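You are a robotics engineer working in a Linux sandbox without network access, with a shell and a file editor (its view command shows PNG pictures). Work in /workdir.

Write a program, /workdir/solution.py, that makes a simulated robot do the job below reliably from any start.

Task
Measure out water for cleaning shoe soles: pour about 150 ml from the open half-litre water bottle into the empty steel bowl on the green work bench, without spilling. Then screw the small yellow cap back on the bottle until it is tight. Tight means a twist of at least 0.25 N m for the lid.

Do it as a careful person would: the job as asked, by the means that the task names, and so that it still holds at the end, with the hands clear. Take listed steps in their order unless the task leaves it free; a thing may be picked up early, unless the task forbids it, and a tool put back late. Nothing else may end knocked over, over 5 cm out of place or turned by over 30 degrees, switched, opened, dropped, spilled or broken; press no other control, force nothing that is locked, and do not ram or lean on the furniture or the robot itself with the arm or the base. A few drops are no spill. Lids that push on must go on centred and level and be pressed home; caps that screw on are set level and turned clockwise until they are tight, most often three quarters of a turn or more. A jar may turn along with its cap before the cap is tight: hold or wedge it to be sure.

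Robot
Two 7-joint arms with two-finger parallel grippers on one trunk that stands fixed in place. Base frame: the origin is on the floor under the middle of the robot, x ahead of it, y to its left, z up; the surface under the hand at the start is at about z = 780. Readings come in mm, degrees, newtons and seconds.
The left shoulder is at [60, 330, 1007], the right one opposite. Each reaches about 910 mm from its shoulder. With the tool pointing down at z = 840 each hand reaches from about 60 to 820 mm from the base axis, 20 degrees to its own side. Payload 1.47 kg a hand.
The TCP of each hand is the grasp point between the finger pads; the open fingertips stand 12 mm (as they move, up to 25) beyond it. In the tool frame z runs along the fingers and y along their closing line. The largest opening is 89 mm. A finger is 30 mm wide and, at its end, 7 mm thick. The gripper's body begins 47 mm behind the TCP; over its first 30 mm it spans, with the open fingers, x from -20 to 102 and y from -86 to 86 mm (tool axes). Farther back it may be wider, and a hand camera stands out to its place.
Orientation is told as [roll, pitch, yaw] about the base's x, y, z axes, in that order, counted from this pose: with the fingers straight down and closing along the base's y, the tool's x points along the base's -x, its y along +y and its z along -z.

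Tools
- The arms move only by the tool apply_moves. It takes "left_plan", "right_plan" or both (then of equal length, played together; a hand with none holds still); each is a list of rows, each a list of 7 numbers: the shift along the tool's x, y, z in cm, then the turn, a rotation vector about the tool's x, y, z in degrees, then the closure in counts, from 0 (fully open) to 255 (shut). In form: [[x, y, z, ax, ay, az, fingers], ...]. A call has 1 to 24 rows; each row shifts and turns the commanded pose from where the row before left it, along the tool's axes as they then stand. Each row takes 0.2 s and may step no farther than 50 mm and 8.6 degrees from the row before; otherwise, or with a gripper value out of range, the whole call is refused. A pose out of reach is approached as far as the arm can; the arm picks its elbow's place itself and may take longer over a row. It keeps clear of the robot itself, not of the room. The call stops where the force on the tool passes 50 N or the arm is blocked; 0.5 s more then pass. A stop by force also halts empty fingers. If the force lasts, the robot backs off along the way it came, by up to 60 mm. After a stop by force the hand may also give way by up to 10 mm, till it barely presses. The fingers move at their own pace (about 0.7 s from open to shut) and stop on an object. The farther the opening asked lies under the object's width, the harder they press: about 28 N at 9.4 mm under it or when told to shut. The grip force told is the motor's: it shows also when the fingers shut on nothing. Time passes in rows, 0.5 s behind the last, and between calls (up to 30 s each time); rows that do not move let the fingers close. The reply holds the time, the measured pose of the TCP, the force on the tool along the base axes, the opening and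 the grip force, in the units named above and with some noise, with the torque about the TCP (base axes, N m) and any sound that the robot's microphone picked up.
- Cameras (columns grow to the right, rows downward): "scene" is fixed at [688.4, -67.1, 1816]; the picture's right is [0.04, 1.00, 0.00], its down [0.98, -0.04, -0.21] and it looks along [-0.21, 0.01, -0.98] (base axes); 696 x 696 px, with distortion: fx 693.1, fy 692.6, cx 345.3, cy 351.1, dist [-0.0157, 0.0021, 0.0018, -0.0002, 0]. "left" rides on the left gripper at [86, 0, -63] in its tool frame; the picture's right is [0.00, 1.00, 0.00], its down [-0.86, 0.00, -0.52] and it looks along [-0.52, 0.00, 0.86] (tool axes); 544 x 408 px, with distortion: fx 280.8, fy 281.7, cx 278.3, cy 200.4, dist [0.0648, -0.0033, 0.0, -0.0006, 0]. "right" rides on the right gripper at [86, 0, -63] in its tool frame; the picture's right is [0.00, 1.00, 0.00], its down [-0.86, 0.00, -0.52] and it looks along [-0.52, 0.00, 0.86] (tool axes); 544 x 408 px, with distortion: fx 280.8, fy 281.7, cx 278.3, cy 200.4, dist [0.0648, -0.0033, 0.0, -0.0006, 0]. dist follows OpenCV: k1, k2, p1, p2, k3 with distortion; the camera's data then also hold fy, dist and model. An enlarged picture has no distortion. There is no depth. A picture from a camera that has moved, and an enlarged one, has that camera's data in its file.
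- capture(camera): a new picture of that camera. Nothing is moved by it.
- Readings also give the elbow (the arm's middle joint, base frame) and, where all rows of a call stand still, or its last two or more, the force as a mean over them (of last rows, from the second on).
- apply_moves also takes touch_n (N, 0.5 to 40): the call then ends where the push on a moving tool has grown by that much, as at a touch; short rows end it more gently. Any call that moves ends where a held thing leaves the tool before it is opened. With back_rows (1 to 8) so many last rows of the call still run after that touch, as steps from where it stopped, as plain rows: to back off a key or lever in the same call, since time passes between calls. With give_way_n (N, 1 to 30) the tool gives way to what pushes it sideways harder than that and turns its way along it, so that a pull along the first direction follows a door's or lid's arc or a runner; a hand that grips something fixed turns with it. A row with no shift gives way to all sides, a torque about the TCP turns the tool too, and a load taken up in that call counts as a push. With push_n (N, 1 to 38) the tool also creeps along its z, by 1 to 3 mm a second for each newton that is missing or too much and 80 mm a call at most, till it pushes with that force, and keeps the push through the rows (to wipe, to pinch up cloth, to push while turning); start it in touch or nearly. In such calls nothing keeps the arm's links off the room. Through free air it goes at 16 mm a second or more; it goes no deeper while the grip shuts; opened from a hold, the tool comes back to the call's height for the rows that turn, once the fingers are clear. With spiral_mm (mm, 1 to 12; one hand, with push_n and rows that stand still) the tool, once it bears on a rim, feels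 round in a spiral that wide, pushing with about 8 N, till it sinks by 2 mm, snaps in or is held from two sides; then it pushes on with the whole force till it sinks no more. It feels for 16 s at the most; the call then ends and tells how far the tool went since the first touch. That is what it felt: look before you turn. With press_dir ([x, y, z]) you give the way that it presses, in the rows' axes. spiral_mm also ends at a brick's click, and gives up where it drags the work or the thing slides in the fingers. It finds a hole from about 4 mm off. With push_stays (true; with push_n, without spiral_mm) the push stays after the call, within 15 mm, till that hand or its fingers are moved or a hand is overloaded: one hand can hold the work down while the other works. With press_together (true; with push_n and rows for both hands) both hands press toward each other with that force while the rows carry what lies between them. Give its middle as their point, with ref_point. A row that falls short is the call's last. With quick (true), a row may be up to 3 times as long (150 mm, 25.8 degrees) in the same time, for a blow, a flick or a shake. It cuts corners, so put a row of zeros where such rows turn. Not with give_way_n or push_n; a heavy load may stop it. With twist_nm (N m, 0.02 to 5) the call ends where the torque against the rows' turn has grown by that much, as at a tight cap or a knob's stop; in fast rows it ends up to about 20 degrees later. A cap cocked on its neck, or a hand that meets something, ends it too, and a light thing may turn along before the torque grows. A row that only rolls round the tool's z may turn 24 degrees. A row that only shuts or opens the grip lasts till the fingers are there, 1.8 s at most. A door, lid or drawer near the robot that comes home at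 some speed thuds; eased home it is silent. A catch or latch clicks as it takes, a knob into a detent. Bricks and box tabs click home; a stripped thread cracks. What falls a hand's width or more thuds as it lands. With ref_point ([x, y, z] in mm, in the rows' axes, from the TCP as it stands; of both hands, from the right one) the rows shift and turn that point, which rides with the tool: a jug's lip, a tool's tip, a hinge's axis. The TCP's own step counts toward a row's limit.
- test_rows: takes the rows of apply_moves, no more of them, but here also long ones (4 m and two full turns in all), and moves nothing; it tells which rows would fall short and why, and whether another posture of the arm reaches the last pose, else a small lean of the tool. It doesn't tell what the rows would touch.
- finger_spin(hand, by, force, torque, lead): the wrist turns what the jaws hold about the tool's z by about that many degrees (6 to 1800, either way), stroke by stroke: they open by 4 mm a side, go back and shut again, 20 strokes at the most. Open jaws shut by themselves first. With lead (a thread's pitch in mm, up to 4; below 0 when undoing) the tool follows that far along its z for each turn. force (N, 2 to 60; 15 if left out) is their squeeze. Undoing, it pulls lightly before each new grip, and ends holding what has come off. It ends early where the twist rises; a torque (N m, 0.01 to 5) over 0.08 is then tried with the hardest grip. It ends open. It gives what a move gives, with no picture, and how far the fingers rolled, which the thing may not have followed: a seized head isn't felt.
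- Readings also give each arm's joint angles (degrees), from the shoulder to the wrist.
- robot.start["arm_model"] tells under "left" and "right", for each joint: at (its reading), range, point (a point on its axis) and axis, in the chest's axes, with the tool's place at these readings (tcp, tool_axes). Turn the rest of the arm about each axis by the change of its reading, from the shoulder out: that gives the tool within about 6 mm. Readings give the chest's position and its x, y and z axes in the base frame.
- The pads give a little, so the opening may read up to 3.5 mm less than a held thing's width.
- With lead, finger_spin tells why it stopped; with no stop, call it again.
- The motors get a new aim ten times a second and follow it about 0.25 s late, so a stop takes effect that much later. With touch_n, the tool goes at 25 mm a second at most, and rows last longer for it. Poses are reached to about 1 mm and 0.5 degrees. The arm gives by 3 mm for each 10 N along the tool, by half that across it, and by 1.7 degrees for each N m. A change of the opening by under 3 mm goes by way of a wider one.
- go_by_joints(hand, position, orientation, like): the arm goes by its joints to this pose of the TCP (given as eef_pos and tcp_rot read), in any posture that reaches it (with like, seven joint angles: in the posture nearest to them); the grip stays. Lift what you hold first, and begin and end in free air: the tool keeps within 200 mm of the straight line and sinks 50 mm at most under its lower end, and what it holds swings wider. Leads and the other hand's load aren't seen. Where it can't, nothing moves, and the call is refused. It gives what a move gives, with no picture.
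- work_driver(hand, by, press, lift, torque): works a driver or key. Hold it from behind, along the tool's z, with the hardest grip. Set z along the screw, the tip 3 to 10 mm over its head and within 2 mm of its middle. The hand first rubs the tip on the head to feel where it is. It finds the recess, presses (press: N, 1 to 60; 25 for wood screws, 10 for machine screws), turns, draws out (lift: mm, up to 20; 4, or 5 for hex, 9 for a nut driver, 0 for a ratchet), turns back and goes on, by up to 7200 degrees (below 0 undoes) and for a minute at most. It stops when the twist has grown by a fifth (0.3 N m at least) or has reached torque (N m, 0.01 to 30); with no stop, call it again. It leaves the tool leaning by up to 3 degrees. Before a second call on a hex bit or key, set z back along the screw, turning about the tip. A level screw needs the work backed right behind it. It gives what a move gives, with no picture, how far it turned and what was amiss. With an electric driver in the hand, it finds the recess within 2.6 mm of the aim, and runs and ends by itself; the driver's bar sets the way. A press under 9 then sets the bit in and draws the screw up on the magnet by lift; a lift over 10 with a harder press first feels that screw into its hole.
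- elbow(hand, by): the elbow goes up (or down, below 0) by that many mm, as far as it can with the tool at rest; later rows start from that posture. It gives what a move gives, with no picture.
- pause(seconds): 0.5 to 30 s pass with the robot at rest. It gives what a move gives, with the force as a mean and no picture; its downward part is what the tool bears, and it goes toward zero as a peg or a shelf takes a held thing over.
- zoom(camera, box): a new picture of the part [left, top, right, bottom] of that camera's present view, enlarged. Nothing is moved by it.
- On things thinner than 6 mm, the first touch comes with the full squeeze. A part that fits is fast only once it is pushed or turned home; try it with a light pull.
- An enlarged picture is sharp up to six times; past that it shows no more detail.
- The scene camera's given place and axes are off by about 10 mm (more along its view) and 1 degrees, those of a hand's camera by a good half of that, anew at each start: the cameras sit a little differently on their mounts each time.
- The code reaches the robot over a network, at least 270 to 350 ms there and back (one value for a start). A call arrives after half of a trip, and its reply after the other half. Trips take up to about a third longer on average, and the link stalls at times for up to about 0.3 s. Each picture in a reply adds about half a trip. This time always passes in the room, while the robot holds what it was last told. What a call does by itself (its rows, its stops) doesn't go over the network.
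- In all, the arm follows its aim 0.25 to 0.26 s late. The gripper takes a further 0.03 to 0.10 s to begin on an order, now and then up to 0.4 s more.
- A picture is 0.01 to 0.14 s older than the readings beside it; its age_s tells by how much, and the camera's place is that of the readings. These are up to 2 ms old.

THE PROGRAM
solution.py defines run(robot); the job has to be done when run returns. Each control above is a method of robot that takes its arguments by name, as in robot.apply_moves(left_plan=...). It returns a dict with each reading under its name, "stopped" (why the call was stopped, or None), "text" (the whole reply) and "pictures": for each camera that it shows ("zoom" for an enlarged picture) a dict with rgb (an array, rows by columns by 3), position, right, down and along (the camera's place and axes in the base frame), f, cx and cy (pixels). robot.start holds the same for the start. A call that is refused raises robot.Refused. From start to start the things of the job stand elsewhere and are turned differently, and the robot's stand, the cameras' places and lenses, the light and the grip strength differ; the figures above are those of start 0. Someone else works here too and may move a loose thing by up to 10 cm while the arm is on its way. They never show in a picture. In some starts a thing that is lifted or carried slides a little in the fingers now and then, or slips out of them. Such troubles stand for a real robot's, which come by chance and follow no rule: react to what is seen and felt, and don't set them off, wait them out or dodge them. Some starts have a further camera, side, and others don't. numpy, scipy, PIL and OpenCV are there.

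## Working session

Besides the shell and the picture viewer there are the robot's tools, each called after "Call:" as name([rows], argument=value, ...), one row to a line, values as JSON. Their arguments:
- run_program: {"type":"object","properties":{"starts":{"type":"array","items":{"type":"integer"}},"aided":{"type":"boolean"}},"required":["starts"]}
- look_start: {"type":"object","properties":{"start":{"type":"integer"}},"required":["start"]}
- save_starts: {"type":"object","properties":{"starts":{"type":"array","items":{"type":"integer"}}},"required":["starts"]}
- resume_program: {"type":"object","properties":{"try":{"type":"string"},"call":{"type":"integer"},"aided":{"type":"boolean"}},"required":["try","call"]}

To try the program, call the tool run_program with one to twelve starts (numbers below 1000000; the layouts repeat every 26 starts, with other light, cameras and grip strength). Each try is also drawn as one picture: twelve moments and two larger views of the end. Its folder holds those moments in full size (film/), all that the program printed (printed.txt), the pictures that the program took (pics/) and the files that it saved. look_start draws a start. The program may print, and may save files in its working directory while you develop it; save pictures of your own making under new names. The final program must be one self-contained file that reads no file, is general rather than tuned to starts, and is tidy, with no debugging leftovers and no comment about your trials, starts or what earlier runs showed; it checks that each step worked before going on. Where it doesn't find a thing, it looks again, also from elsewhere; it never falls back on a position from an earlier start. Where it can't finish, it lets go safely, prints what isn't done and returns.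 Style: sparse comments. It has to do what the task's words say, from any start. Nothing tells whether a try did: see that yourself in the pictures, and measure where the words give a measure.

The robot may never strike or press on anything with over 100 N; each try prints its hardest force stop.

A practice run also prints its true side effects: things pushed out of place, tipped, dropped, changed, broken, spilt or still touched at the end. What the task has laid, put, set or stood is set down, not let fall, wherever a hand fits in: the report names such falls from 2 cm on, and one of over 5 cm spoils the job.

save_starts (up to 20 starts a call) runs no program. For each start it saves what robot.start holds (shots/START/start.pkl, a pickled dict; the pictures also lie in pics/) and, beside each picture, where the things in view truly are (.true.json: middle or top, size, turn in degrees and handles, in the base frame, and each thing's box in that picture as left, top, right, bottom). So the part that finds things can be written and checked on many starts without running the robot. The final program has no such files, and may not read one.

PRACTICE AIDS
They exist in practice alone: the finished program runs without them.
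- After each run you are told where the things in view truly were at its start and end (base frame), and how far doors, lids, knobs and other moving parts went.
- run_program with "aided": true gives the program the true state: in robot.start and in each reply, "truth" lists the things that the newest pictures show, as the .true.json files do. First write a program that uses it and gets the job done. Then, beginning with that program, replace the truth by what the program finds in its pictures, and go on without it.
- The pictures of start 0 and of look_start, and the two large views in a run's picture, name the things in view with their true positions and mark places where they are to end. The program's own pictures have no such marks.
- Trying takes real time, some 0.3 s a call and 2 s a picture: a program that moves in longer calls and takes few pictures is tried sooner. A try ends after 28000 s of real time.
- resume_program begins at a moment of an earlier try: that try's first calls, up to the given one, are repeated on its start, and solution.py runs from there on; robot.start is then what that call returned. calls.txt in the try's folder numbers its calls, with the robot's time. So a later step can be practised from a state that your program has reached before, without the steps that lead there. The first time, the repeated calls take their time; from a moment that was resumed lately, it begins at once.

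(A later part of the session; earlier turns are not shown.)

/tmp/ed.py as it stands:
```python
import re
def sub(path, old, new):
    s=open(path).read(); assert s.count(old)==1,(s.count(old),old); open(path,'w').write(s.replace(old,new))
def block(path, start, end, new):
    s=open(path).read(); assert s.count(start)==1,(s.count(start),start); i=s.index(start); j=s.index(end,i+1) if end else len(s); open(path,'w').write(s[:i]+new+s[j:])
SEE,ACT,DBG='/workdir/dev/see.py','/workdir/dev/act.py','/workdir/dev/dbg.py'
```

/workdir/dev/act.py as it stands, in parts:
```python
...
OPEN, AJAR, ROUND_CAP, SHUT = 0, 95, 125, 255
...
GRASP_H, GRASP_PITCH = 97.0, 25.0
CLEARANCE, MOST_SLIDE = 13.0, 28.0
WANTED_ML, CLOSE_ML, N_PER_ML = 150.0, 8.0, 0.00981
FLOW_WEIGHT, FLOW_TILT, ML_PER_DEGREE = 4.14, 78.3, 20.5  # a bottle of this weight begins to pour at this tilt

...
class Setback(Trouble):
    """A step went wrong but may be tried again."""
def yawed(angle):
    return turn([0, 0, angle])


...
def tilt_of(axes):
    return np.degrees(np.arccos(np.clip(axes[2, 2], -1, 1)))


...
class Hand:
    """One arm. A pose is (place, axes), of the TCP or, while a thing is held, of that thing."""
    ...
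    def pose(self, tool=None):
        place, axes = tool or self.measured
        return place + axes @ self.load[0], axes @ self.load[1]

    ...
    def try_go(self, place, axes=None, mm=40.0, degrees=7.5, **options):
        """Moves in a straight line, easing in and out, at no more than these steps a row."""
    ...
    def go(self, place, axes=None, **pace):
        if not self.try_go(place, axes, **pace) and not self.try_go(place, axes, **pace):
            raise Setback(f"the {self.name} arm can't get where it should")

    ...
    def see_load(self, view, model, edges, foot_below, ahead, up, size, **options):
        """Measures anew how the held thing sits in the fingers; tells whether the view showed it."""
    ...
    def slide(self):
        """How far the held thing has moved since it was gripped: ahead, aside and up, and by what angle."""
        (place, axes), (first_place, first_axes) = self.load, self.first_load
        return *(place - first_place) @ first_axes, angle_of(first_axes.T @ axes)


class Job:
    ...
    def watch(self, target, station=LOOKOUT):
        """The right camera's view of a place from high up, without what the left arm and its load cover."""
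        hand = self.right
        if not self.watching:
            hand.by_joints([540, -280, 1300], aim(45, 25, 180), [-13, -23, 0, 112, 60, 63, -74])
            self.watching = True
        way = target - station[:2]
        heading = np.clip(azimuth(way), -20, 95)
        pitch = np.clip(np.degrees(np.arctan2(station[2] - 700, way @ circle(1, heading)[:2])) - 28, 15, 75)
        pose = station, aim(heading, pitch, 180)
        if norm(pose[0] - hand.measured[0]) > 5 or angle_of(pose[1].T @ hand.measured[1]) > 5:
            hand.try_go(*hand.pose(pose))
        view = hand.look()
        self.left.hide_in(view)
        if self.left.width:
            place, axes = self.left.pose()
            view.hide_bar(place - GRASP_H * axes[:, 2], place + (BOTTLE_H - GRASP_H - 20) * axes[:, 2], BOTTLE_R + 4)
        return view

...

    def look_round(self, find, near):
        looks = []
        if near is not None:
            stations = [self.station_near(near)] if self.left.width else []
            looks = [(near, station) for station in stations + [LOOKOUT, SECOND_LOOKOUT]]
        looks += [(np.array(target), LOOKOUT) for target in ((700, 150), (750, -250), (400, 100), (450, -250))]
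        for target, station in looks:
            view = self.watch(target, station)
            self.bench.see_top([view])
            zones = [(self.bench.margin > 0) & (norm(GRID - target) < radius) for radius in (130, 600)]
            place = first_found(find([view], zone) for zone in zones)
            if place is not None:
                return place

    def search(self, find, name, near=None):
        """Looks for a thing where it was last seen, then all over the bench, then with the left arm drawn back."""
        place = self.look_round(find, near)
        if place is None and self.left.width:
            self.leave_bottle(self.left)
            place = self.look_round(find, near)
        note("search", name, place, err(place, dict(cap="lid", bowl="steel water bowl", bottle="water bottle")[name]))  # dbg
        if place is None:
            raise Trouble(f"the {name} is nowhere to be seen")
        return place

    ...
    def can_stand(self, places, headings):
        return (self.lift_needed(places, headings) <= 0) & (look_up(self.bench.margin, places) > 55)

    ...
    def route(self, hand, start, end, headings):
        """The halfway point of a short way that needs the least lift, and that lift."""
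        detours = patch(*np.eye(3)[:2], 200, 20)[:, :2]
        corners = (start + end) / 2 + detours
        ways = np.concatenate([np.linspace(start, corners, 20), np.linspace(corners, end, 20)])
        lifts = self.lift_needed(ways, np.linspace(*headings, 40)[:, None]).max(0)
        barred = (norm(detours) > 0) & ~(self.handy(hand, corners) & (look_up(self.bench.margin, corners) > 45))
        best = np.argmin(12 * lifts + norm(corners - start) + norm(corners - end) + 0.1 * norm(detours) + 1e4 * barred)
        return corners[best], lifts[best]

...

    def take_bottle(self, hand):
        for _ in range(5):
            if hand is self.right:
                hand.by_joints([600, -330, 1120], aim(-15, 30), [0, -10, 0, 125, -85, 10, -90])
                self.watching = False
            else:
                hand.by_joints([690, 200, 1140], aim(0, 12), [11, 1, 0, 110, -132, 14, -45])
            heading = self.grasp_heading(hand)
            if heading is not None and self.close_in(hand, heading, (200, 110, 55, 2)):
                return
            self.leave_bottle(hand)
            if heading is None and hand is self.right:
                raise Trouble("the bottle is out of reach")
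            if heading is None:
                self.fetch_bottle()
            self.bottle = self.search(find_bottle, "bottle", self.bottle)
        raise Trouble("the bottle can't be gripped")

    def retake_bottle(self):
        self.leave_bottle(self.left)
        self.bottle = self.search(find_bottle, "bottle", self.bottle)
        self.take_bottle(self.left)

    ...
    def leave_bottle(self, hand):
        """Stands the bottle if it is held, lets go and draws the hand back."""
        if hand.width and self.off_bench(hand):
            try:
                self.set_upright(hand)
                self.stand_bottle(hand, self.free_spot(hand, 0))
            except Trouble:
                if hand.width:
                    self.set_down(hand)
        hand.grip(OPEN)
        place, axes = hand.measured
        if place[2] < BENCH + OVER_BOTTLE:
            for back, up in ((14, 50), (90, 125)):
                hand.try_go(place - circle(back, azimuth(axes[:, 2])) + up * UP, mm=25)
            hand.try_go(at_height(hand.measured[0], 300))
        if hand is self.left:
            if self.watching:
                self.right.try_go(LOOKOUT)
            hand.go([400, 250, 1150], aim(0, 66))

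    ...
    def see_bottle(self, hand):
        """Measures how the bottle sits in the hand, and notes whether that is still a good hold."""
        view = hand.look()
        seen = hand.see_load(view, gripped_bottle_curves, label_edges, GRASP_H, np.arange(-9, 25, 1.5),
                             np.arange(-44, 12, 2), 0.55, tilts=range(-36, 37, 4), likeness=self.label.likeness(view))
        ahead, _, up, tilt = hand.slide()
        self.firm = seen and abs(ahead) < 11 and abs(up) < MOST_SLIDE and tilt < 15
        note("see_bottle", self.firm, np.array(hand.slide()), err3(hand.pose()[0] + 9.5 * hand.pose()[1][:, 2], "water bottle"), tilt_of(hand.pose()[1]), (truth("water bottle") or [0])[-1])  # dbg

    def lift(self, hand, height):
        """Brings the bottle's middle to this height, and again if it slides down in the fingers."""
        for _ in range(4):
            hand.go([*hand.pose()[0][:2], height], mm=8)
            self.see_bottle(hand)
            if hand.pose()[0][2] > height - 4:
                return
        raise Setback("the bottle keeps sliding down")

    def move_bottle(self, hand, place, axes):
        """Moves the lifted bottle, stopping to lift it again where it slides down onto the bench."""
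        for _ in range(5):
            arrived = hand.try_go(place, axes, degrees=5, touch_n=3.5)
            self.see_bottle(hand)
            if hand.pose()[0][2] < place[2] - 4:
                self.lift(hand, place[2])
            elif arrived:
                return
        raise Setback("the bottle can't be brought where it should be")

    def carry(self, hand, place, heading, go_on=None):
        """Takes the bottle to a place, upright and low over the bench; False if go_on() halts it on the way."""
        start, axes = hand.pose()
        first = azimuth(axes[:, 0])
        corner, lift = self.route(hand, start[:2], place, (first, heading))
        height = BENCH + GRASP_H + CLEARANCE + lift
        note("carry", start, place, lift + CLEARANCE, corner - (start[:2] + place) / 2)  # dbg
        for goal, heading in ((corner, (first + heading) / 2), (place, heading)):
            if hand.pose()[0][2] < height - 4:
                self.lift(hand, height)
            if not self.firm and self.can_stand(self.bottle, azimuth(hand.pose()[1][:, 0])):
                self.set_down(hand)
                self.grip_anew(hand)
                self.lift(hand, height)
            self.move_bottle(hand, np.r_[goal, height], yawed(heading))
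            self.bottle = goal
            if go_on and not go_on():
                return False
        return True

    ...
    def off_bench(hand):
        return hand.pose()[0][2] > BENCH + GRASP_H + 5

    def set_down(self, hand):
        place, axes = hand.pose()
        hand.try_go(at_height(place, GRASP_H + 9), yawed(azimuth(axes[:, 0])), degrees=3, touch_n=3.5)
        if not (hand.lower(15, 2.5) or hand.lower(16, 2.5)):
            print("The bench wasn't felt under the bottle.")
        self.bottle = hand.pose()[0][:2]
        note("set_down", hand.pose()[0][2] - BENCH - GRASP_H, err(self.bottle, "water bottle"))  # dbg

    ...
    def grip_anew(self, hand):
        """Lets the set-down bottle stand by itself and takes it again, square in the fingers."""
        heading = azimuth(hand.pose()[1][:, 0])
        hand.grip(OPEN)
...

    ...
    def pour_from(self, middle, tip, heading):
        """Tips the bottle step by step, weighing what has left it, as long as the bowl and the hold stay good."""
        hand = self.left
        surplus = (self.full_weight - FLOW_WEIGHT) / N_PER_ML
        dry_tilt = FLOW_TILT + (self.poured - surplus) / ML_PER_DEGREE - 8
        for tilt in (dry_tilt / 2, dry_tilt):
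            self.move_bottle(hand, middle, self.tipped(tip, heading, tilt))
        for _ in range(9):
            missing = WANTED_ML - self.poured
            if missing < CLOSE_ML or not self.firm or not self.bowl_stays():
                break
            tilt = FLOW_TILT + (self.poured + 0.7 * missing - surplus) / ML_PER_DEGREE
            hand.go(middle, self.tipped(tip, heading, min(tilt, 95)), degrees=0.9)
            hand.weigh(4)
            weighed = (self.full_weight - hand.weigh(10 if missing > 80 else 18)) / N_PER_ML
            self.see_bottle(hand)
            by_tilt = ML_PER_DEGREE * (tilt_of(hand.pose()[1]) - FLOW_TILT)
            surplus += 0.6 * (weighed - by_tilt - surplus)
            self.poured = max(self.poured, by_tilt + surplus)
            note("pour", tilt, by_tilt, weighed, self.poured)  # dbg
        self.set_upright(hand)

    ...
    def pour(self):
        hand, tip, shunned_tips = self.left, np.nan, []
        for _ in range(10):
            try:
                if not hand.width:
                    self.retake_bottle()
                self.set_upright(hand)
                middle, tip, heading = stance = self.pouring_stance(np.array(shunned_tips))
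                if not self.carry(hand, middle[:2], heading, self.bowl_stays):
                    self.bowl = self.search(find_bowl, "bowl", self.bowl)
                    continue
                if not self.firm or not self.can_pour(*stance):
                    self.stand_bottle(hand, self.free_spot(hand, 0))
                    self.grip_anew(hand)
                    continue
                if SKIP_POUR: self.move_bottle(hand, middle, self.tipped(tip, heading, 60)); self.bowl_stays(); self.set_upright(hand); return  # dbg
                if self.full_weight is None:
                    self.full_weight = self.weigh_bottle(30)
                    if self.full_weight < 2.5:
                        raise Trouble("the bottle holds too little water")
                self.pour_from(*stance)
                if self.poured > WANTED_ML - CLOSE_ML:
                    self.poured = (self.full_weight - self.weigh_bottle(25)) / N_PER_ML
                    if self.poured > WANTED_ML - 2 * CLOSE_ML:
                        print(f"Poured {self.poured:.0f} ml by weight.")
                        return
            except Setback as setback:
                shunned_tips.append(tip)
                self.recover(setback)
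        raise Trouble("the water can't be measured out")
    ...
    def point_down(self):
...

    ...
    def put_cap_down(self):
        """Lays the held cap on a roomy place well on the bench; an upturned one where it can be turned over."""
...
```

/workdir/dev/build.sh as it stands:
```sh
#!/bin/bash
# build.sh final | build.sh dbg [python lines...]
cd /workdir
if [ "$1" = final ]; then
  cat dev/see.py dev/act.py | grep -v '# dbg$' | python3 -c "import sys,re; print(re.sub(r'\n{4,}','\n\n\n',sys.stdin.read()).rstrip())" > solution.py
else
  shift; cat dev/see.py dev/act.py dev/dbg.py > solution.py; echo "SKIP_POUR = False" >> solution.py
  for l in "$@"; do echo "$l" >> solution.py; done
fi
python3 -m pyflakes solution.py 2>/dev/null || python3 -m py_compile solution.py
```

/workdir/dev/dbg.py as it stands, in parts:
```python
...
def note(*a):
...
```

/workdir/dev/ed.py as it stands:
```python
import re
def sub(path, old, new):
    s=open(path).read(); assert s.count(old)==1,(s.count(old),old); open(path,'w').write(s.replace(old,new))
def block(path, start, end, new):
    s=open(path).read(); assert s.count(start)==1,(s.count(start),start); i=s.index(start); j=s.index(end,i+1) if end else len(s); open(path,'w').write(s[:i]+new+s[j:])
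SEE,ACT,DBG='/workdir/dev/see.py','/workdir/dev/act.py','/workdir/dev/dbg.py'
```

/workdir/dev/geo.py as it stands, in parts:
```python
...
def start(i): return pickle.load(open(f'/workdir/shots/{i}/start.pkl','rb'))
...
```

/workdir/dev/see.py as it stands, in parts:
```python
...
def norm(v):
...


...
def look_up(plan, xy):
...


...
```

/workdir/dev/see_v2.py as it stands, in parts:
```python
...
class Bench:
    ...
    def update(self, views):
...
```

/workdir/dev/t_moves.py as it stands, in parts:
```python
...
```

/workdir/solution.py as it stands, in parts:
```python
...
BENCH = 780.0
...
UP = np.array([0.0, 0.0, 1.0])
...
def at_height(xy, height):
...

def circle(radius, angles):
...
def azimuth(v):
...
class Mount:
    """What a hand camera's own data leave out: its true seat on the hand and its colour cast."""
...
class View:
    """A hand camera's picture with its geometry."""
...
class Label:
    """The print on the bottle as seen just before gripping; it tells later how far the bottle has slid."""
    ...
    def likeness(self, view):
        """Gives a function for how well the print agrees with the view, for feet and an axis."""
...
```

Call:
run_program(starts=[104,105,113,114,115,121,122,125], aided=true)

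```text
start 104: the program ran to its end; ended at 356 s after 111 calls; force stops 0; side effects: none; picture: runs/034_start104/film.png
truly, at the start (base frame, mm): water bottle middle [715.0, -131.0, 886.0], turned 179.0 degrees; steel water bowl middle [362.0, 180.0, 813.0], turned 24.0 degrees; lid middle [420.0, -180.0, 786.0], turned -90.0 degrees
truly, at the end (base frame, mm): water bottle middle [498.0, 26.0, 886.0], turned 180.0 degrees; steel water bowl middle [362.0, 180.0, 813.0], turned 24.0 degrees; lid middle [498.0, 26.0, 990.0], turned 16.0 degrees; sole brush middle [646.0, -280.0, 797.0], turned -70.0 degrees; left small cupboard door middle [824.0, 259.0, 1002.0], turned to 0.0 degrees (shut 0.0, open 112.0)
truly, parts that move: right small cupboard door turns from 0 (shut) to 112 (open) degrees: 0 at the start, 0 to 0 on the way, 0 at the end; left small cupboard door turns from 0 (shut) to 112 (open) degrees: 0 at the start, 0 to 0 on the way, 0 at the end; right bench drawer slides from 0 (shut) to 330 (open) mm: 0 at the start, 0 to 0 on the way, 0 at the end
Poured 164 ml by weight.
The cap is screwed down tight.

start 105: the program ran to its end; ended at 360 s after 121 calls; force stops 0; side effects: none; picture: runs/034_start105/film.png
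truly, at the start (base frame, mm): water bottle middle [747.0, -64.0, 886.0], turned -141.0 degrees; steel water bowl middle [882.0, 200.0, 813.0], turned -45.0 degrees
truly, at the end (base frame, mm): water bottle middle [617.0, -154.0, 886.0], turned -155.0 degrees; steel water bowl middle [882.0, 200.0, 813.0], turned -45.0 degrees; lid middle [617.0, -154.0, 990.0], turned -1.0 degrees
truly, parts that move: left small cupboard door turns from 0 (shut) to 112 (open) degrees: 0 at the start, 0 to 0 on the way, 0 at the end; right small cupboard door turns from 0 (shut) to 112 (open) degrees: 0 at the start, 0 to 0 on the way, 0 at the end; right bench drawer slides from 0 (shut) to 330 (open) mm: 0 at the start, 0 to 0 on the way, 0 at the end
Poured 154 ml by weight.
The cap is screwed down tight.

start 113: the program ran to its end; ended at 376 s after 118 calls; force stops 0; side effects: none; picture: runs/034_start113/film.png
truly, at the start (base frame, mm): water bottle middle [858.0, 50.0, 886.0], turned -83.0 degrees; steel water bowl middle [743.0, 485.0, 813.0], turned 170.0 degrees
truly, at the end (base frame, mm): water bottle middle [680.0, -153.0, 886.0], turned -104.0 degrees; steel water bowl middle [743.0, 485.0, 813.0], turned 170.0 degrees; lid middle [680.0, -153.0, 990.0], turned -53.0 degrees
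truly, parts that move: right bench drawer slides from 0 (shut) to 330 (open) mm: 0 at the start, 0 to 0 on the way, 0 at the end; right small cupboard door turns from 0 (shut) to 112 (open) degrees: 0 at the start, 0 to 0 on the way, 0 at the end; left small cupboard door turns from 0 (shut) to 112 (open) degrees: 0 at the start, 0 to 0 on the way, 0 at the end; middle bench drawer slides from 0 (shut) to 330 (open) mm: 0 at the start, 0 to 0 on the way, 0 at the end
Poured 145 ml by weight.
The cap is screwed down tight.

start 114: the program ran to its end; ended at 373 s after 137 calls; force stops 0; side effects: none; picture: runs/034_start114/film.png
truly, at the start (base frame, mm): water bottle middle [786.0, 237.0, 886.0], turned -29.0 degrees; steel water bowl middle [689.0, 498.0, 813.0], turned -129.0 degrees
truly, at the end (base frame, mm): water bottle middle [669.0, -147.0, 886.0], turned -74.0 degrees; steel water bowl middle [689.0, 498.0, 813.0], turned -129.0 degrees; lid middle [669.0, -147.0, 990.0], turned 1.0 degrees
truly, parts that move: middle bench drawer slides from 0 (shut) to 330 (open) mm: 0 at the start, 0 to 0 on the way, 0 at the end; right bench drawer slides from 0 (shut) to 330 (open) mm: 0 at the start, 0 to 0 on the way, 0 at the end; left small cupboard door turns from 0 (shut) to 112 (open) degrees: 0 at the start, 0 to 0 on the way, 0 at the end; right small cupboard door turns from 0 (shut) to 112 (open) degrees: 0 at the start, 0 to 0 on the way, 0 at the end
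Poured 160 ml by weight.
The cap is screwed down tight.

start 115: the program ran to its end; ended at 333 s after 118 calls; force stops 0; side effects: none; picture: runs/034_start115/film.png
truly, at the start (base frame, mm): water bottle middle [809.0, -50.0, 886.0], turned -109.0 degrees; steel water bowl middle [726.0, 232.0, 813.0], turned 120.0 degrees
truly, at the end (base frame, mm): water bottle middle [696.0, -214.0, 886.0], turned -136.0 degrees; steel water bowl middle [726.0, 232.0, 813.0], turned 120.0 degrees; lid middle [696.0, -214.0, 990.0], turned -1.0 degrees
truly, parts that move: right bench drawer slides from 0 (shut) to 330 (open) mm: 0 at the start, 0 to 0 on the way, 0 at the end; right small cupboard door turns from 0 (shut) to 112 (open) degrees: 0 at the start, 0 to 0 on the way, 0 at the end; middle bench drawer slides from 0 (shut) to 330 (open) mm: 0 at the start, 0 to 0 on the way, 0 at the end; left small cupboard door turns from 0 (shut) to 112 (open) degrees: 0 at the start, 0 to 0 on the way, 0 at the end
Poured 156 ml by weight.
The cap is screwed down tight.

start 121: the program ran to its end; ended at 378 s after 125 calls; force stops 0; side effects: none; picture: runs/034_start121/film.png
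truly, at the start (base frame, mm): water bottle middle [781.0, 141.0, 886.0], turned 79.0 degrees; steel water bowl middle [926.0, 388.0, 813.0], turned -75.0 degrees
truly, at the end (base frame, mm): water bottle middle [668.0, -169.0, 886.0], turned 50.0 degrees; steel water bowl middle [926.0, 388.0, 813.0], turned -75.0 degrees; lid middle [668.0, -169.0, 990.0], turned -3.0 degrees
truly, parts that move: right bench drawer slides from 0 (shut) to 330 (open) mm: 0 at the start, 0 to 0 on the way, 0 at the end; middle bench drawer slides from 0 (shut) to 330 (open) mm: 0 at the start, 0 to 0 on the way, 0 at the end; right small cupboard door turns from 0 (shut) to 112 (open) degrees: 0 at the start, 0 to 0 on the way, 0 at the end; left small cupboard door turns from 0 (shut) to 112 (open) degrees: 0 at the start, 0 to 0 on the way, 0 at the end
Poured 149 ml by weight.
The cap is screwed down tight.

start 122: the program ran to its end; ended at 431 s after 169 calls; force stops 0; side effects: none; picture: runs/034_start122/film.png
truly, at the start (base frame, mm): water bottle middle [852.0, -118.0, 886.0], turned 97.0 degrees; steel water bowl middle [747.0, 332.0, 813.0], turned 88.0 degrees
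truly, at the end (base frame, mm): water bottle middle [693.0, -213.0, 886.0], turned 103.0 degrees; steel water bowl middle [747.0, 332.0, 813.0], turned 88.0 degrees; lid middle [693.0, -213.0, 990.0], turned -4.0 degrees
truly, parts that move: right bench drawer slides from 0 (shut) to 330 (open) mm: 0 at the start, 0 to 0 on the way, 0 at the end; right small cupboard door turns from 0 (shut) to 112 (open) degrees: 0 at the start, 0 to 0 on the way, 0 at the end; middle bench drawer slides from 0 (shut) to 330 (open) mm: 0 at the start, 0 to 0 on the way, 0 at the end; left small cupboard door turns from 0 (shut) to 112 (open) degrees: 0 at the start, 0 to 0 on the way, 0 at the end
Poured 149 ml by weight.
The cap is screwed down tight.

start 125: the program ran to its end; ended at 362 s after 109 calls; force stops 0; side effects: none; picture: runs/034_start125/film.png
truly, at the start (base frame, mm): water bottle middle [626.0, -232.0, 886.0], turned 41.0 degrees; steel water bowl middle [860.0, 47.0, 813.0], turned -87.0 degrees
truly, at the end (base frame, mm): water bottle middle [630.0, -30.0, 886.0], turned 52.0 degrees; steel water bowl middle [860.0, 47.0, 813.0], turned -87.0 degrees; lid middle [630.0, -30.0, 990.0], turned 18.0 degrees; sole brush middle [769.0, -330.0, 797.0], turned -70.0 degrees
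truly, parts that move: right bench drawer slides from 0 (shut) to 330 (open) mm: 0 at the start, 0 to 0 on the way, 0 at the end; right small cupboard door turns from 0 (shut) to 112 (open) degrees: 0 at the start, 0 to 0 on the way, 0 at the end; left small cupboard door turns from 0 (shut) to 112 (open) degrees: 0 at the start, 0 to 0 on the way, 0 at the end
Poured 159 ml by weight.
The cap is screwed down tight.
```

```bash
cd /workdir; python3 dev/t_q.py '034*' | tail -8; python3 dev/sum.py '034*'; grep -h "pour\|weight" runs/034_start*/dbg.txt | awk '{printf "%s ", $0; if ($2=="weight" && $3<3) print ""}' | sed 's/[0-9]* pour/|/g; s/[0-9]* weight/W/g'; python3 dev/t_moves.py '034*' | cut -c1-200
```

```text
L 0 034/104    bowl[362. 180.] tip-way 119 ac 90 grasp[  27.   51.    9. -132.   14.] t86 [  50.    3.   26.  168. -124.   84.   78.] elb1150
L 1 034/105    bowl[882. 200.] tip-way 110 ac 90 grasp[  22.   50.    9. -134.   14.] t85 [   8.   69.   19.   52. -173.   28.   62.] elb1050
L 9 034/113    bowl[743. 485.] tip-way 120 ac 90 grasp[  15.   62.    3. -110.    8.] t85 [   1.   43.    1.   97. -154.   51.   68.] elb1098
L10 034/114    bowl[689. 498.] tip-way 120 ac 90 grasp[  11.   38.   -4. -149.   16.] t85 [   7.   38.   -7.  107. -153.   54.   74.] elb1180
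L11 034/115    bowl[726. 232.] tip-way 120 ac 90 grasp[  21.   61.    6. -115.   10.] t85 [  12.   38.   12.  107. -158.   58.   66.] elb1105
L17 034/121    bowl[926. 388.] tip-way 110 ac 90 grasp[  11.   40.    4. -144.   18.] t85 [  19.   96.  -97.   19. -124.    1.  128.] elb975
L18 034/122    bowl[747. 332.] tip-way 120 ac 90 grasp[  25.   47.    3. -138.   13.] t86 [  13.   39.    2.  105. -154.   55.   70.] elb1118
L21 034/125    bowl[860.  47.] tip-way 110 ac 90 grasp[  33.   51.   15. -133.   17.] t86 [  15.   70.   26.   52. -174.   30.   57.] elb1027
104 L0 st(h110,x90) c13 bowlNone@51 findbowl st(h110,x90) c13 w4.08 p109 p134 p158 w2.47 c13 seat0.1 spiral6.5 spin256/0.4 spin2/0.4 gap0.79
105 L1 st(h110,x90) c13 w4.12 p108 p141 p146 w2.61 c13 c13 seat6.8 spin265/0.4 spin2/0.4 gap0.6
113 L9 st(h110,x90) c13 w4.13 p102 p132 p149 w2.71 c13 c13 seat6.2 spin291/0.4 spin2/0.4 gap0.47
114 L10 st(h110,x90) c13 findbowl st(h110,x90) c13 w4.13 p92 p150 w2.56 c13 c13 slid-1,-14,1@235 slid-0,-28,1@239 loose slid2,-16,1@276 seat6.3 spin265/0.4 spin2/0.4 gap0.48
115 L11 st(h110,x90) c13 slid-2,-15,0@30 w4.13 p101 p144 w2.6 c13 c13 seat5.7 spin265/0.4 spin1/0.4 gap0.48 OFFr@320
121 L17 st(h110,x90) c13 w4.18 p112 p140 p142 w2.72 c13 c13 seat7.0 spin265/0.4 spin1/0.4 gap0.63
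122 L18 c13 findbottle st(h110,x90) c13 slid3,-15,1@92 w4.08 p111 p132 p149 w2.62 c13 c13 seat6.5 spin266/0.4 spin1/0.4 gap0.57
125 L21 st(h110,x90) c13 slid12,-14,1@37 loose w4.1 p99 p136 p157 w2.54 c13 seat-0.1 OFFr@302 spiral6.2 spin265/0.4 spin2/0.4 gap0.52
W 4.08  | 83.72 110.56 112.13 109.06  | 85.09 134.68 134.56 134.0  | 85.42 153.41 161.06 157.73  W 2.47  
W 4.12  | 83.52 107.78 109.07 107.74  | 85.0 137.98 143.73 141.42  | 85.32 141.78 145.77 145.55  W 2.61  
W 4.13  | 83.47 102.15 101.94 101.61  | 84.94 131.89 132.52 132.05  | 85.35 144.61 151.89 149.04  W 2.71  
W 4.13  | 83.47 99.88 86.65 91.53  | 85.17 146.32 158.0 149.99  W 2.56  
W 4.13  | 83.47 106.16 98.88 101.38  | 85.14 143.95 147.81 144.35  W 2.6  
W 4.18  | 83.22 99.06 117.23 111.59  | 84.44 124.4 142.71 140.4  | 84.7 124.63 143.73 142.49  W 2.72  
W 4.08  | 83.72 110.62 115.19 110.92  | 85.03 137.71 127.42 131.65  | 85.64 155.26 148.83 148.98  W 2.62  
W 4.1  | 83.62 110.27 94.8 99.36  | 85.41 142.19 139.65 136.3  | 85.7 156.73 161.06 156.97  W 2.54  
034_start104 []
034_start105 ['lid moved [-29.  -8. 299.] by 265s (see_bottle)']
034_start113 ['lid moved [-30.  -7. 299.] by 265s (see_bottle)']
034_start114 ['lid moved [  0.   0. 298.] by 235s (see_bottle)']
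034_start115 ['lid moved [-29.  -4. 300.] by 233s (see_bottle)']
034_start121 ['lid moved [  2.   2. 298.] by 272s (see_bottle)']
034_start122 ['lid moved [-28.  -9. 298.] by 328s (see_bottle)']
034_start125 []
```

```bash
cd /workdir && python3 - <<'E'
import sys; sys.path.insert(0,'dev')
from ed import *
sub(ACT,'WANTED_ML, CLOSE_ML, N_PER_ML = 150.0, 8.0, 0.00981','WANTED_ML, CLOSE_ML, N_PER_ML = 150.0, 8.0, 0.00981\nAIMED_ML = WANTED_ML - 4  # a little more runs out after the last step')
sub(ACT,'missing = WANTED_ML - self.poured','missing = AIMED_ML - self.poured')
sub(ACT,'if self.poured > WANTED_ML - CLOSE_ML:','if self.poured > AIMED_ML - CLOSE_ML:')
open(DBG,'a').write('''def STALL_TEST():
    """one stall while tipped, one on the way to capping; the cap is first taken as if it lay far off"""
    move, done = Job.move_bottle, set()
    def m(self, hand, place, axes):
        key = "tipped" if tilt_of(axes) > 50 else "capping" if self.right.width else None
        move(self, hand, place, axes)
        if key and key not in done: done.add(key); note("STALL", key); raise Setback("test stall " + key)
    Job.move_bottle = m
    way = Job.way_to_cap
    def w(self):
        h, lean = way(self)
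        if "far" not in done: done.add("far"); return h, 45
        return h, lean
    Job.way_to_cap = w
    put = Job.put_cap_down
    def p(self): put(self); note("PUT", self.cap, look_up(self.bench.margin, self.cap), norm(self.cap - self.right.shoulder))
    Job.put_cap_down = p
''')
E
dev/build.sh dbg "SKIP_POUR = True" "STALL_TEST()" "MOVED_TEST((-60,70))"
```

```text
(no output)
```

Call:
run_program(starts=[104,114,118,123,109], aided=true)

```text
start 104: the program ran to its end; ended at 368 s after 176 calls; force stops 0; side effects: none; picture: runs/035_start104/film.png
truly, at the start (base frame, mm): water bottle middle [715.0, -131.0, 886.0], turned 179.0 degrees; steel water bowl middle [362.0, 180.0, 813.0], turned 24.0 degrees; lid middle [420.0, -180.0, 786.0], turned -90.0 degrees
truly, at the end (base frame, mm): water bottle middle [497.0, 34.0, 886.0], turned -174.0 degrees; steel water bowl middle [362.0, 180.0, 813.0], turned 23.0 degrees; lid middle [497.0, 34.0, 990.0], turned 22.0 degrees; sole brush middle [646.0, -280.0, 797.0], turned -70.0 degrees; left small cupboard door middle [824.0, 259.0, 1002.0], turned to 0.0 degrees (shut 0.0, open 112.0)
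truly, parts that move: left small cupboard door turns from 0 (shut) to 112 (open) degrees: 0 at the start, 0 to 0 on the way, 0 at the end; right small cupboard door turns from 0 (shut) to 112 (open) degrees: 0 at the start, 0 to 0 on the way, 0 at the end; right bench drawer slides from 0 (shut) to 330 (open) mm: 0 at the start, 0 to 0 on the way, 0 at the end
Trying again: test stall tipped.
The cap is screwed down tight.

start 114: the program ran to its end; ended at 467 s after 244 calls; force stops 0; side effects: none; picture: runs/035_start114/film.png
truly, at the start (base frame, mm): water bottle middle [786.0, 237.0, 886.0], turned -29.0 degrees; steel water bowl middle [689.0, 498.0, 813.0], turned -129.0 degrees
truly, at the end (base frame, mm): water bottle middle [668.0, -146.0, 886.0], turned -74.0 degrees; steel water bowl middle [689.0, 498.0, 813.0], turned -129.0 degrees; lid middle [668.0, -146.0, 990.0], turned 6.0 degrees
truly, parts that move: middle bench drawer slides from 0 (shut) to 330 (open) mm: 0 at the start, 0 to 0 on the way, 0 at the end; right bench drawer slides from 0 (shut) to 330 (open) mm: 0 at the start, 0 to 0 on the way, 0 at the end; left small cupboard door turns from 0 (shut) to 112 (open) degrees: 0 at the start, 0 to 0 on the way, 0 at the end; right small cupboard door turns from 0 (shut) to 112 (open) degrees: 0 at the start, 0 to 0 on the way, 0 at the end
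Trying again: test stall tipped.
Trying again: test stall capping.
The cap is screwed down tight.

start 118: the program ran to its end; ended at 910 s after 524 calls; force stops 0; side effects: none; picture: runs/035_start118/film.png
truly, at the start (base frame, mm): water bottle middle [693.0, -99.0, 886.0], turned -108.0 degrees; steel water bowl middle [706.0, 151.0, 813.0], turned 2.0 degrees
truly, at the end (base frame, mm): water bottle middle [696.0, -213.0, 886.0], turned -107.0 degrees; steel water bowl middle [706.0, 151.0, 813.0], turned 2.0 degrees; lid middle [696.0, -213.0, 990.0], turned 180.0 degrees
truly, parts that move: right bench drawer slides from 0 (shut) to 330 (open) mm: 0 at the start, 0 to 0 on the way, 0 at the end; middle bench drawer slides from 0 (shut) to 330 (open) mm: 0 at the start, 0 to 0 on the way, 0 at the end; left small cupboard door turns from 0 (shut) to 112 (open) degrees: 0 at the start, 0 to 0 on the way, 0 at the end; right small cupboard door turns from 0 (shut) to 112 (open) degrees: 0 at the start, 0 to 0 on the way, 0 at the end
Trying again: test stall tipped.
Trying again: the right hand lost its hold.
Trying again: the left hand lost its hold.
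Trying again: test stall capping.
Trying again: the bottle can't be brought where it should be.
The cap is screwed down tight.

start 123: the program ran to its end; ended at 364 s after 175 calls; force stops 0; side effects: none; picture: runs/035_start123/film.png
truly, at the start (base frame, mm): water bottle middle [701.0, -175.0, 886.0], turned -3.0 degrees; steel water bowl middle [496.0, 241.0, 813.0], turned 180.0 degrees; lid middle [420.0, -280.0, 786.0], turned -90.0 degrees
truly, at the end (base frame, mm): water bottle middle [493.0, 60.0, 886.0], turned -6.0 degrees; steel water bowl middle [496.0, 241.0, 813.0], turned 180.0 degrees; lid middle [493.0, 60.0, 990.0], turned 27.0 degrees; sole brush middle [784.0, -380.0, 797.0], turned -70.0 degrees; right small cupboard door middle [824.0, -119.0, 1002.0], turned to 0.0 degrees (shut 0.0, open 112.0)
truly, parts that move: right small cupboard door turns from 0 (shut) to 112 (open) degrees: 0 at the start, 0 to 0 on the way, 0 at the end; left small cupboard door turns from 0 (shut) to 112 (open) degrees: 0 at the start, 0 to 0 on the way, 0 at the end; right bench drawer slides from 0 (shut) to 330 (open) mm: 0 at the start, 0 to 0 on the way, 0 at the end
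Trying again: test stall tipped.
The cap is screwed down tight.

start 109: the program ran to its end; ended at 382 s after 193 calls; force stops 0; side effects: none; picture: runs/035_start109/film.png
truly, at the start (base frame, mm): water bottle middle [901.0, 124.0, 886.0], turned -45.0 degrees; steel water bowl middle [790.0, 297.0, 813.0], turned 99.0 degrees
truly, at the end (base frame, mm): water bottle middle [621.0, -21.0, 886.0], turned -72.0 degrees; steel water bowl middle [790.0, 297.0, 813.0], turned 99.0 degrees; lid middle [621.0, -21.0, 990.0], turned 21.0 degrees
truly, parts that move: left small cupboard door turns from 0 (shut) to 112 (open) degrees: 0 at the start, 0 to 0 on the way, 0 at the end; right bench drawer slides from 0 (shut) to 330 (open) mm: 0 at the start, 0 to 0 on the way, 0 at the end; right small cupboard door turns from 0 (shut) to 112 (open) degrees: 0 at the start, 0 to 0 on the way, 0 at the end; middle bench drawer slides from 0 (shut) to 330 (open) mm: 0 at the start, 0 to 0 on the way, 0 at the end
Trying again: test stall tipped.
The cap is screwed down tight.
```

```bash
cd /workdir; grep -h PUT runs/035_start*/dbg.txt; grep -v "close_in [125]\|see_bottle True" runs/035_start118/dbg.txt | awk '$1>170' | cut -c1-190 | head -90
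```

```text
414 PUT [ 702. -340.] 84.0 642.08 
175 carry [701.5  16.7 887.9] [802. 292.] 79.0 [0. 0.] [0.98]
207 set_down -0.74 [-0.7  0. ] 
209 close_in 4 [ 0.2 -0.6] [0.66]
246 cap 110 15.07 45 [1.2 0.4] False ([770.0, -180.0, 786.0], [780.0, 793.0], -90.0, 0) [0.8]
261 search bottle [810.4 303.7] [ 5.4 11.7] [1.0, 0.91]
292 cap 110 11.94 18 [ 2. -0.] False ([770.0, -180.0, 786.0], [780.0, 793.0], -90.0, 0) [0.82]
294 cap 35 11.94 18 [1.1 0. ] False ([770.0, -180.0, 786.0], [780.0, 793.0], -90.0, 0) [0.73]
297 cap 0 11.94 18 [ 0.2 -0.3] False ([770.0, -180.0, 786.0], [780.0, 793.0], -90.0, 0) [0.91]
310 off right [ 225.1   96.8 -192.8] {'stopped': 'stopped (right hand): the held thing left the tool; the commanded pose is now the measured one'} 
348 cap 110 12.91 45 [ 1.7 -1.8] True ([861.0, -144.0, 786.0], [780.0, 793.0], -52.0, 180) [1.0, 0.7]
383 cap 110 12.96 45 [ 1.6 -0.4] True ([861.0, -144.0, 786.0], [780.0, 793.0], -52.0, 180) [1.0, 0.55, 1.0]
386 cap 35 12.96 45 [ 1.1 -0.3] True ([861.0, -144.0, 786.0], [780.0, 793.0], -52.0, 180) [0.45, 0.98]
389 cap 0 12.96 45 [0.8 0.1] True ([861.0, -144.0, 786.0], [780.0, 793.0], -52.0, 180) [0.43, 1.0]
414 PUT [ 702. -340.] 84.0 642.08 
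436 cap 110 88.99 65 [0.3 2. ] True ([701.0, -339.0, 787.0], [780.0, 795.0], -64.0, 177) [0.8, 0.7]
439 cap 35 88.99 65 [-0.4  0.2] True ([701.0, -339.0, 787.0], [780.0, 795.0], -64.0, 177) [0.52, 0.68]
442 cap 0 88.99 65 [-0.2  1.8] True ([701.0, -339.0, 787.0], [780.0, 795.0], -64.0, 177) [0.64]
460 on side [ 700.  -318.1  809. ] ([700.0, -334.0, 796.0], [775.0, 817.0], -1.0, 90) 
466 swung [ 701.6 -351.9  809.4] ([700.0, -334.0, 796.0], [775.0, 817.0], -1.0, 90) 
481 flipped [ 701.5 -328.6  811. ] ([704.0, -334.0, 786.0], [780.0, 793.0], 70.0, 0) 
501 search bottle [810.9 303.8] [ 4.9 11.8] [0.66, 0.92]
527 cap 110 -0.55 0 [ 2.4 -0.2] False ([704.0, -334.0, 786.0], [780.0, 793.0], 70.0, 0) [0.95]
530 cap 35 -0.55 0 [ 1.3 -0.1] False ([704.0, -334.0, 786.0], [780.0, 793.0], 70.0, 0) [0.98]
533 cap 0 -0.55 0 [0.1 0.4] False ([704.0, -334.0, 786.0], [780.0, 793.0], 70.0, 0) [0.91]
544 carry [806.1 292.2 877. ] [ 694. -212.] 55.0 [120.  80.] 
548 see_bottle False [  0.6  -0.7 -45.4  15.9] [-11.1  -1.4   8.8] 15.96 0 [0.44]
552 see_bottle False [ -1.   -0.8 -46.   15.7] [-12.8  -2.3   8.5] 15.51 0 [0.42]
571 search bottle [819.9 307.5] [ 4.9 10.5] [0.92]
595 carry [815.2 296.3 877. ] [ 694. -212.] 55.0 [100.  80.] 
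608 STALL capping 
608 carry [853.9 122.2 933.3] [814. 296.] 55.0 [ 0. 20.] 
630 set_down -0.51 [-2.2 -1.2] 
649 search bottle [823.1 307.6] [ 5.1 11.6] [0.93]
672 carry [818.4 296.1 877. ] [ 694. -212.] 55.0 [100. 100.] 
707 off left [32.1 74.8  1.2] {'left hand out of reach, approached as fa': 'row 11 (row 11: the arm is stretched; short by 11.0 mm and 1.0 degrees)'} 
710 off left [28.6 69.9 -0.8] {'left hand out of reach, approached as fa': 'row 1 (row 1: the arm is stretched; short by 7.0 mm and 0.0 degrees)'} 
713 off left [26.1 66.3 -1. ] {'left hand out of reach, approached as fa': 'row 1 (row 1: the arm is stretched; short by 16.0 mm and 1.0 degrees)'} 
716 off left [24.2 63.2 -2.5] {'left hand out of reach, approached as fa': 'row 1 (row 1: the arm is stretched; short by 14.0 mm and 1.0 degrees)'} 
718 off left [22.7 61.3 -3.1] {'left hand out of reach, approached as fa': 'row 1 (row 1: the arm is stretched; short by 15.0 mm and 1.0 degrees)'} 
718 carry [ 716.3 -151.4  929.1] [902. 236.] 55.0 [0. 0.] 
735 off left [ -59.9 -129.8   -1.7] {'left hand out of reach, approached as fa': 'row 4 (row 4: the arm is stretched; short by 17.0 mm and 1.0 degrees)'} 
739 off left [ -53.8 -109.8   -1.1] {'left hand out of reach, approached as fa': 'row 2 (row 2: the arm is stretched; short by 19.0 mm and 1.0 degrees)'} 
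742 off left [-49.9 -99.4  -1.5] {'left hand out of reach, approached as fa': 'row 2 (row 2: the arm is stretched; short by 31.0 mm and 2.0 degrees)'} 
745 off left [-49.4 -97.2  -2.2] {'left hand out of reach, approached as fa': 'row 1 (row 1: the arm is stretched; short by 8.0 mm and 1.0 degrees)'} 
748 off left [-48.8 -93.9  -1.8] {'left hand out of reach, approached as fa': 'row 1 (row 1: the arm is stretched; short by 7.0 mm and 1.0 degrees)'} 
758 set_down -0.31 [-3.3  0.2] 
775 search bottle [861.2 149.2] [5.2 7.2] [0.87]
798 carry [856.4 142.  877. ] [ 694. -212.] 55.0 [0. 0.] 
829 set_down 4.99 [-1.   0.9] 
832 close_in 4 [-0.2 -0.2] [0.82]
840 see_cap True [-6.8  0.7  3.2  0. ] [-4.8 -0.7 -6.3] [0.46]
840 neck [ 0.8 -0.6] [0. 0.] [0.86]
842 see_cap True [-1.2  0.5  9.6  0. ] [-0.  -0.  -0.3] [0.8]
842 neck [ 0.3 -0.7] [-0.9  0.5] [0.86]
850 seat True 6.64 ([696.0, -213.0, 993.0], [986.0, 1000.0], 89.0, 0) 
879 off right [-0.9 -0.7 -2.5] {'stopped': 'the twist at the wrist rose to the torque asked for', 'fingers rolled': 265.0, 'strokes': 4} 
879 spin 265.0 0.4 ([696.0, -212.0, 990.0], [984.0, 997.0], -178.0, 0) ([696.0, -212.0, 887.0], [780.0, 993.0], -107.0, 0) 
894 off right [ 0.5 -0.2 -0.2] {'stopped': 'the twist at the wrist rose to the torque asked for', 'fingers rolled': 2.0, 'strokes': 2} 
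894 spin 2.0 0.4 ([696.0, -212.0, 990.0], [984.0, 997.0], 180.0, 0) ([696.0, -212.0, 887.0], [780.0, 993.0], -107.0, 0) 
894 gap 0.52 ([696.0, -212.0, 990.0], [984.0, 997.0], 180.0, 0) [0.73, 0.86]
896 off right [ -0.2   1.  -11.3] {'right hand out of reach, approached as f': 'row 4 (row 4: the arm is stretched; short by 5.0 mm and 0.0 degrees)'} 
```

```bash
cd /workdir && awk '$1>=298 && $1<=312' runs/035_start118/trace.txt | sed 's/L \[[^]]*\] \[[^]]*\] [0-9.]* //' | cut -c1-150; awk '$1>=544 && $1<=562' runs/035_start118/trace.txt | sed 's/ R \[[^]]*\] \[[^]]*\] [0-9.]*//' | cut -c1-150; awk '$1>=672 && $1<=708 || $1>=798 && $1<=830' runs/035_start118/dbg.txt | grep see_bottle | cut -c1-110
```

```text
299 apply r R [ 767 -181  809] [ 0.5  0.1 -0.3] 56.0 
300 apply r R [ 767 -181  809] [-0.5  0.2  0. ] 31.0 
302 apply r R [ 767 -180  830] [-0.3  0.6  0. ] 31.0 
306 apply r R [ 766 -181 1058] [-1.   0.1  0. ] 31.0 
306      [('bottle', [806.0, 292.0, 886.0], 0), ('lid', [769.0, -180.0, 1035.0], 0)]
308 apply r R [ 765 -183 1107] [0.6 0.1 0.4] 0.0 {'heard': 'thud'}
310 go_by  R [ 765 -183 1107] [ 0.4 -0.6 -0.7] 0.0 
312 go_by  R [ 540 -280 1299] [-0.1 -0.2  0.4] 0.0 
544 apply r L [804 291 880] [-0.1  1.1  3.7] 59.1 
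548 apply l L [804 290 935] [-0.9 -0.1  1.8] 58.9 
548      [('bottle', [816.0, 292.0, 887.0], 0), ('lid', [673.0, -335.0, 1086.0], 0)]
552 apply l L [805 291 979] [-0.1 -0.1 -5.2] 58.9 
552      [('bottle', [817.0, 294.0, 931.0], 0), ('lid', [673.0, -335.0, 1086.0], 0)]
556 apply l L [816 292 951] [-1.1  0.4 -0.7] 51.3 
558 apply l L [816 293 950] [-0.2 -0.4 -0.5] 88.8 
560 apply l L [ 802  290 1002] [-0.6  0.6 -1. ] 88.8 
562 apply l L [ 727  282 1075] [0.2 0.  0.5] 88.8 
676 see_bottle True [-1.3 -1.  -1.4  1.1] [-0.4  0.  -1.5] 1.1 0 [0.75]
685 see_bottle True [-5.3 -0.7 -5.5  4.2] [-3.4  0.5 -0.7] 5.08 4 [0.88]
688 see_bottle True [-5.3 -0.7 -5.5  4.2] [-4.2  0.5 -0.7] 5.13 4 [0.88]
692 see_bottle True [-5.3 -0.8 -5.6  4.1] [-4.2  1.2  0.3] 0.0 1 [0.9]
707 see_bottle True [-5.  -0.7 -5.6  4. ] [-3.5  2.  -0.7] 0.0 1 [0.86]
801 see_bottle True [-1.4 -0.1 -0.9  0.1] [-1.7 -0.2 -1.1] 0.0 0 [0.81]
811 see_bottle True [ 0.8 -0.1 -1.5  1.8] [ 0.3  0.  -1.7] 2.0 0 [0.63]
822 see_bottle True [-4.2  0.1 -5.5  3.6] [-2.1  2.  -0.6] 5.47 5 [0.76]
```

```bash
cd /workdir && cp dev/act.py dev/act_v5.py && python3 - <<'E'
import sys; sys.path.insert(0,'dev')
from ed import *
sub(ACT,'np.arange(-44, 12, 2), 0.55','np.arange(-62, 12, 2), 0.55')
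block(ACT,'    def lift(self, hand, height):','    def move_bottle','''    def lift(self, hand, height):
        """Brings the bottle's middle up to this height, gripping it anew where it has slid far and can stand."""
        for _ in range(6):
            place, axes = hand.pose()
            if not self.firm and tilt_of(axes) < 20 and self.can_stand(place, azimuth(axes[:, 0])):
                self.set_down(hand)
                self.grip_anew(hand)
            elif place[2] > height - 4:
                return
            hand.go([*hand.pose()[0][:2], height], mm=8)
            self.see_bottle(hand)
        raise Setback("the bottle keeps sliding down")

''')
block(ACT,'        corner, lift = self.route(hand, start[:2]','            self.bottle = goal','''        corner, lifts = self.route(hand, start[:2], place, (first, heading))
        note("carry", start, place, lifts.max() + CLEARANCE, corner - (start[:2] + place) / 2, lifts)  # dbg
        for goal, heading, lift in zip((corner, place), ((first + heading) / 2, heading), lifts):
            height = BENCH + GRASP_H + CLEARANCE + lift
            self.lift(hand, height)
            self.move_bottle(hand, np.r_[goal, height], yawed(heading))
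''')
sub(ACT,'''"""The halfway point of a short way that needs the least lift, and that lift."""''','''"""The halfway point of a short way that needs the least lift, and the lift for each half."""''')
sub(ACT,'''[:, None]).max(0)
        barred''','''[:, None]).reshape(2, 20, -1).max(1)
        barred''')
sub(ACT,'''        best = np.argmin(12 * lifts + norm(corners - start) + norm(corners - end) + 0.1 * norm(detours) + 1e4 * barred)
        return corners[best], lifts[best]''','''        length = norm(corners - start) + norm(corners - end) + 0.1 * norm(detours)
        best = np.argmin(12 * lifts.max(0) + length + 1e4 * barred)
        return corners[best], lifts[:, best]''')
sub(ACT,'''        self.leave_bottle(self.left)
        self.bottle = self.search(find_bottle, "bottle", self.bottle)
        self.take_bottle(self.left)
''','''        self.leave_bottle(self.left)
        if not self.right.width:
            self.bottle = self.search(find_bottle, "bottle", self.bottle)
        self.take_bottle(self.left)
''')
sub(ACT,'''    def look_round(self, find, near):
        looks = []
''','''    def look_round(self, find, near):
        if self.right.width:
            self.put_cap_down()
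        looks = []
''')
sub(ACT,'''            self.retake_bottle()
        if self.watching:
            self.point_down()
        near, far''','''            self.retake_bottle()
        if not self.right.width:
            raise Setback("the cap was put down to look for the bottle")
        near, far''')
sub(ACT,'''        hand = self.right
        if self.watching:
            self.point_down()
        reach = norm''','''        hand = self.right
        reach = norm''')
sub(ACT,'''    def take_bottle(self, hand):
''','''    def take_bottle(self, hand):
        hand.closure = OPEN
''')
sub(ACT,'''        if hand.width and self.off_bench(hand):
            try:''','''        if hand.closure == SHUT:
            self.bottle = hand.measured[0][:2]
        if hand.width and self.off_bench(hand):
            try:''')
sub(ACT,'''            for back, up in ((14, 50), (90, 125)):
                hand.try_go(place - circle(back, azimuth(axes[:, 2])) + up * UP, mm=25)
            hand.try_go(at_height(hand.measured[0], 300))
''','''            room = np.clip(norm(place[:2] - hand.shoulder) - 400, 90, 200)
            for back, up in ((14, 50), (90, 125), (room, 205)):
                hand.try_go(place - circle(back, azimuth(axes[:, 2])) + up * UP, mm=25)
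''')
E
dev/build.sh final; awk 'length>120' solution.py; cat > dev/t_range.py <<'E'
import sys,glob,types,time; sys.path[:0]=['/workdir','/workdir/dev']
import numpy as np, pickle, solution as S
from multiprocessing import Pool
def shots(p):
    with open(p,'rb') as f:
        while True:
            try: yield pickle.load(f)
            except EOFError: return
def view(e):
    m=S.Mount(); vars(m).update(e['mount']); return S.View(e['pic'],m,e['opening'])
def one(d):
    out=[]; label=None
    for e in shots(d+'/shots.pkl'):
        if e['cam']!='left': continue
        if e['tag']=='close_in': c=e; label=None
        if e['tag']=='see_bottle':
            if label is None:
                v=view(c); v.clear[:]=1; first=e['load']; label=S.Label(v,S.at_height(v.tcp+v.tool@first[0],0))
            r=[]
            for lo in (-44,-62):
                h=S.Hand.__new__(S.Hand); h.first_load=h.load=first; v=view(e)
                ok=h.see_load(v,S.gripped_bottle_curves,S.label_edges,S.GRASP_H,np.arange(-9,25,1.5),np.arange(lo,12,2),0.55,tilts=range(-36,37,4),likeness=label.likeness(v))
                p,a=h.pose(); t=e['truth']['water bottle']
                r.append((ok,round(h.slide()[2]),round(float((p+9.5*a[:,2]-t['centre'])@a[:,2]),1),round(S.tilt_of(a)-t['tilt'],1)))
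            out.append((d[5:],round(e['t']),*r))
    return out
if __name__=='__main__':
    ds=[d for p in sys.argv[1:] for d in sorted(glob.glob('runs/'+p))]
    R=[r for o in Pool(4).map(one,ds) for r in o]
    print(len(R),'max err',[max(abs(r[i][2]) for r in R) for i in (2,3)])
    for r in R:
        if abs(r[2][1]-r[3][1])>2 or abs(r[3][2])>4 or not r[3][0]: print(r)
E
nproc; time python3 dev/t_range.py '035*' '034*' '029*' 2>&1 | sed 's/np\.\(float64\|True_\)//g' | tail -20
```

```text
2
Still running in the background as job /tmp/bash_jobs.1000/b3717d15ff72 (pid 7117).
```

```bash
cd /workdir; J=/tmp/bash_jobs.1000/b3717d15ff72; cat $J/stdout $J/stderr; cat $J/rc 2>/dev/null; ps aux | grep t_range | head; grep -n "arange(-62" solution.py
```

```text
2
355 max err [11.7, 2.1]
('035_start118', 548, (, -45, 11.5, (16.0)), (, -54, 0.9, (0.5)))
('035_start118', 552, (, -46, 11.7, (15.5)), (, -54, 1.1, (0.8)))

real	11m34.152s
user	19m42.125s
sys	1m54.501s
0
agent     7346  0.0  0.0   4320  2624 ?        S    21:49   0:00 grep t_range
952:                             np.arange(-62, 12, 2), 0.55, tilts=range(-36, 37, 4), likeness=self.label.likeness(view))
```

```bash
cd /workdir; dev/build.sh dbg "SKIP_POUR = True" "DROP_TEST((2,))" "STALL_TEST()"
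```

```text
(no output)
```

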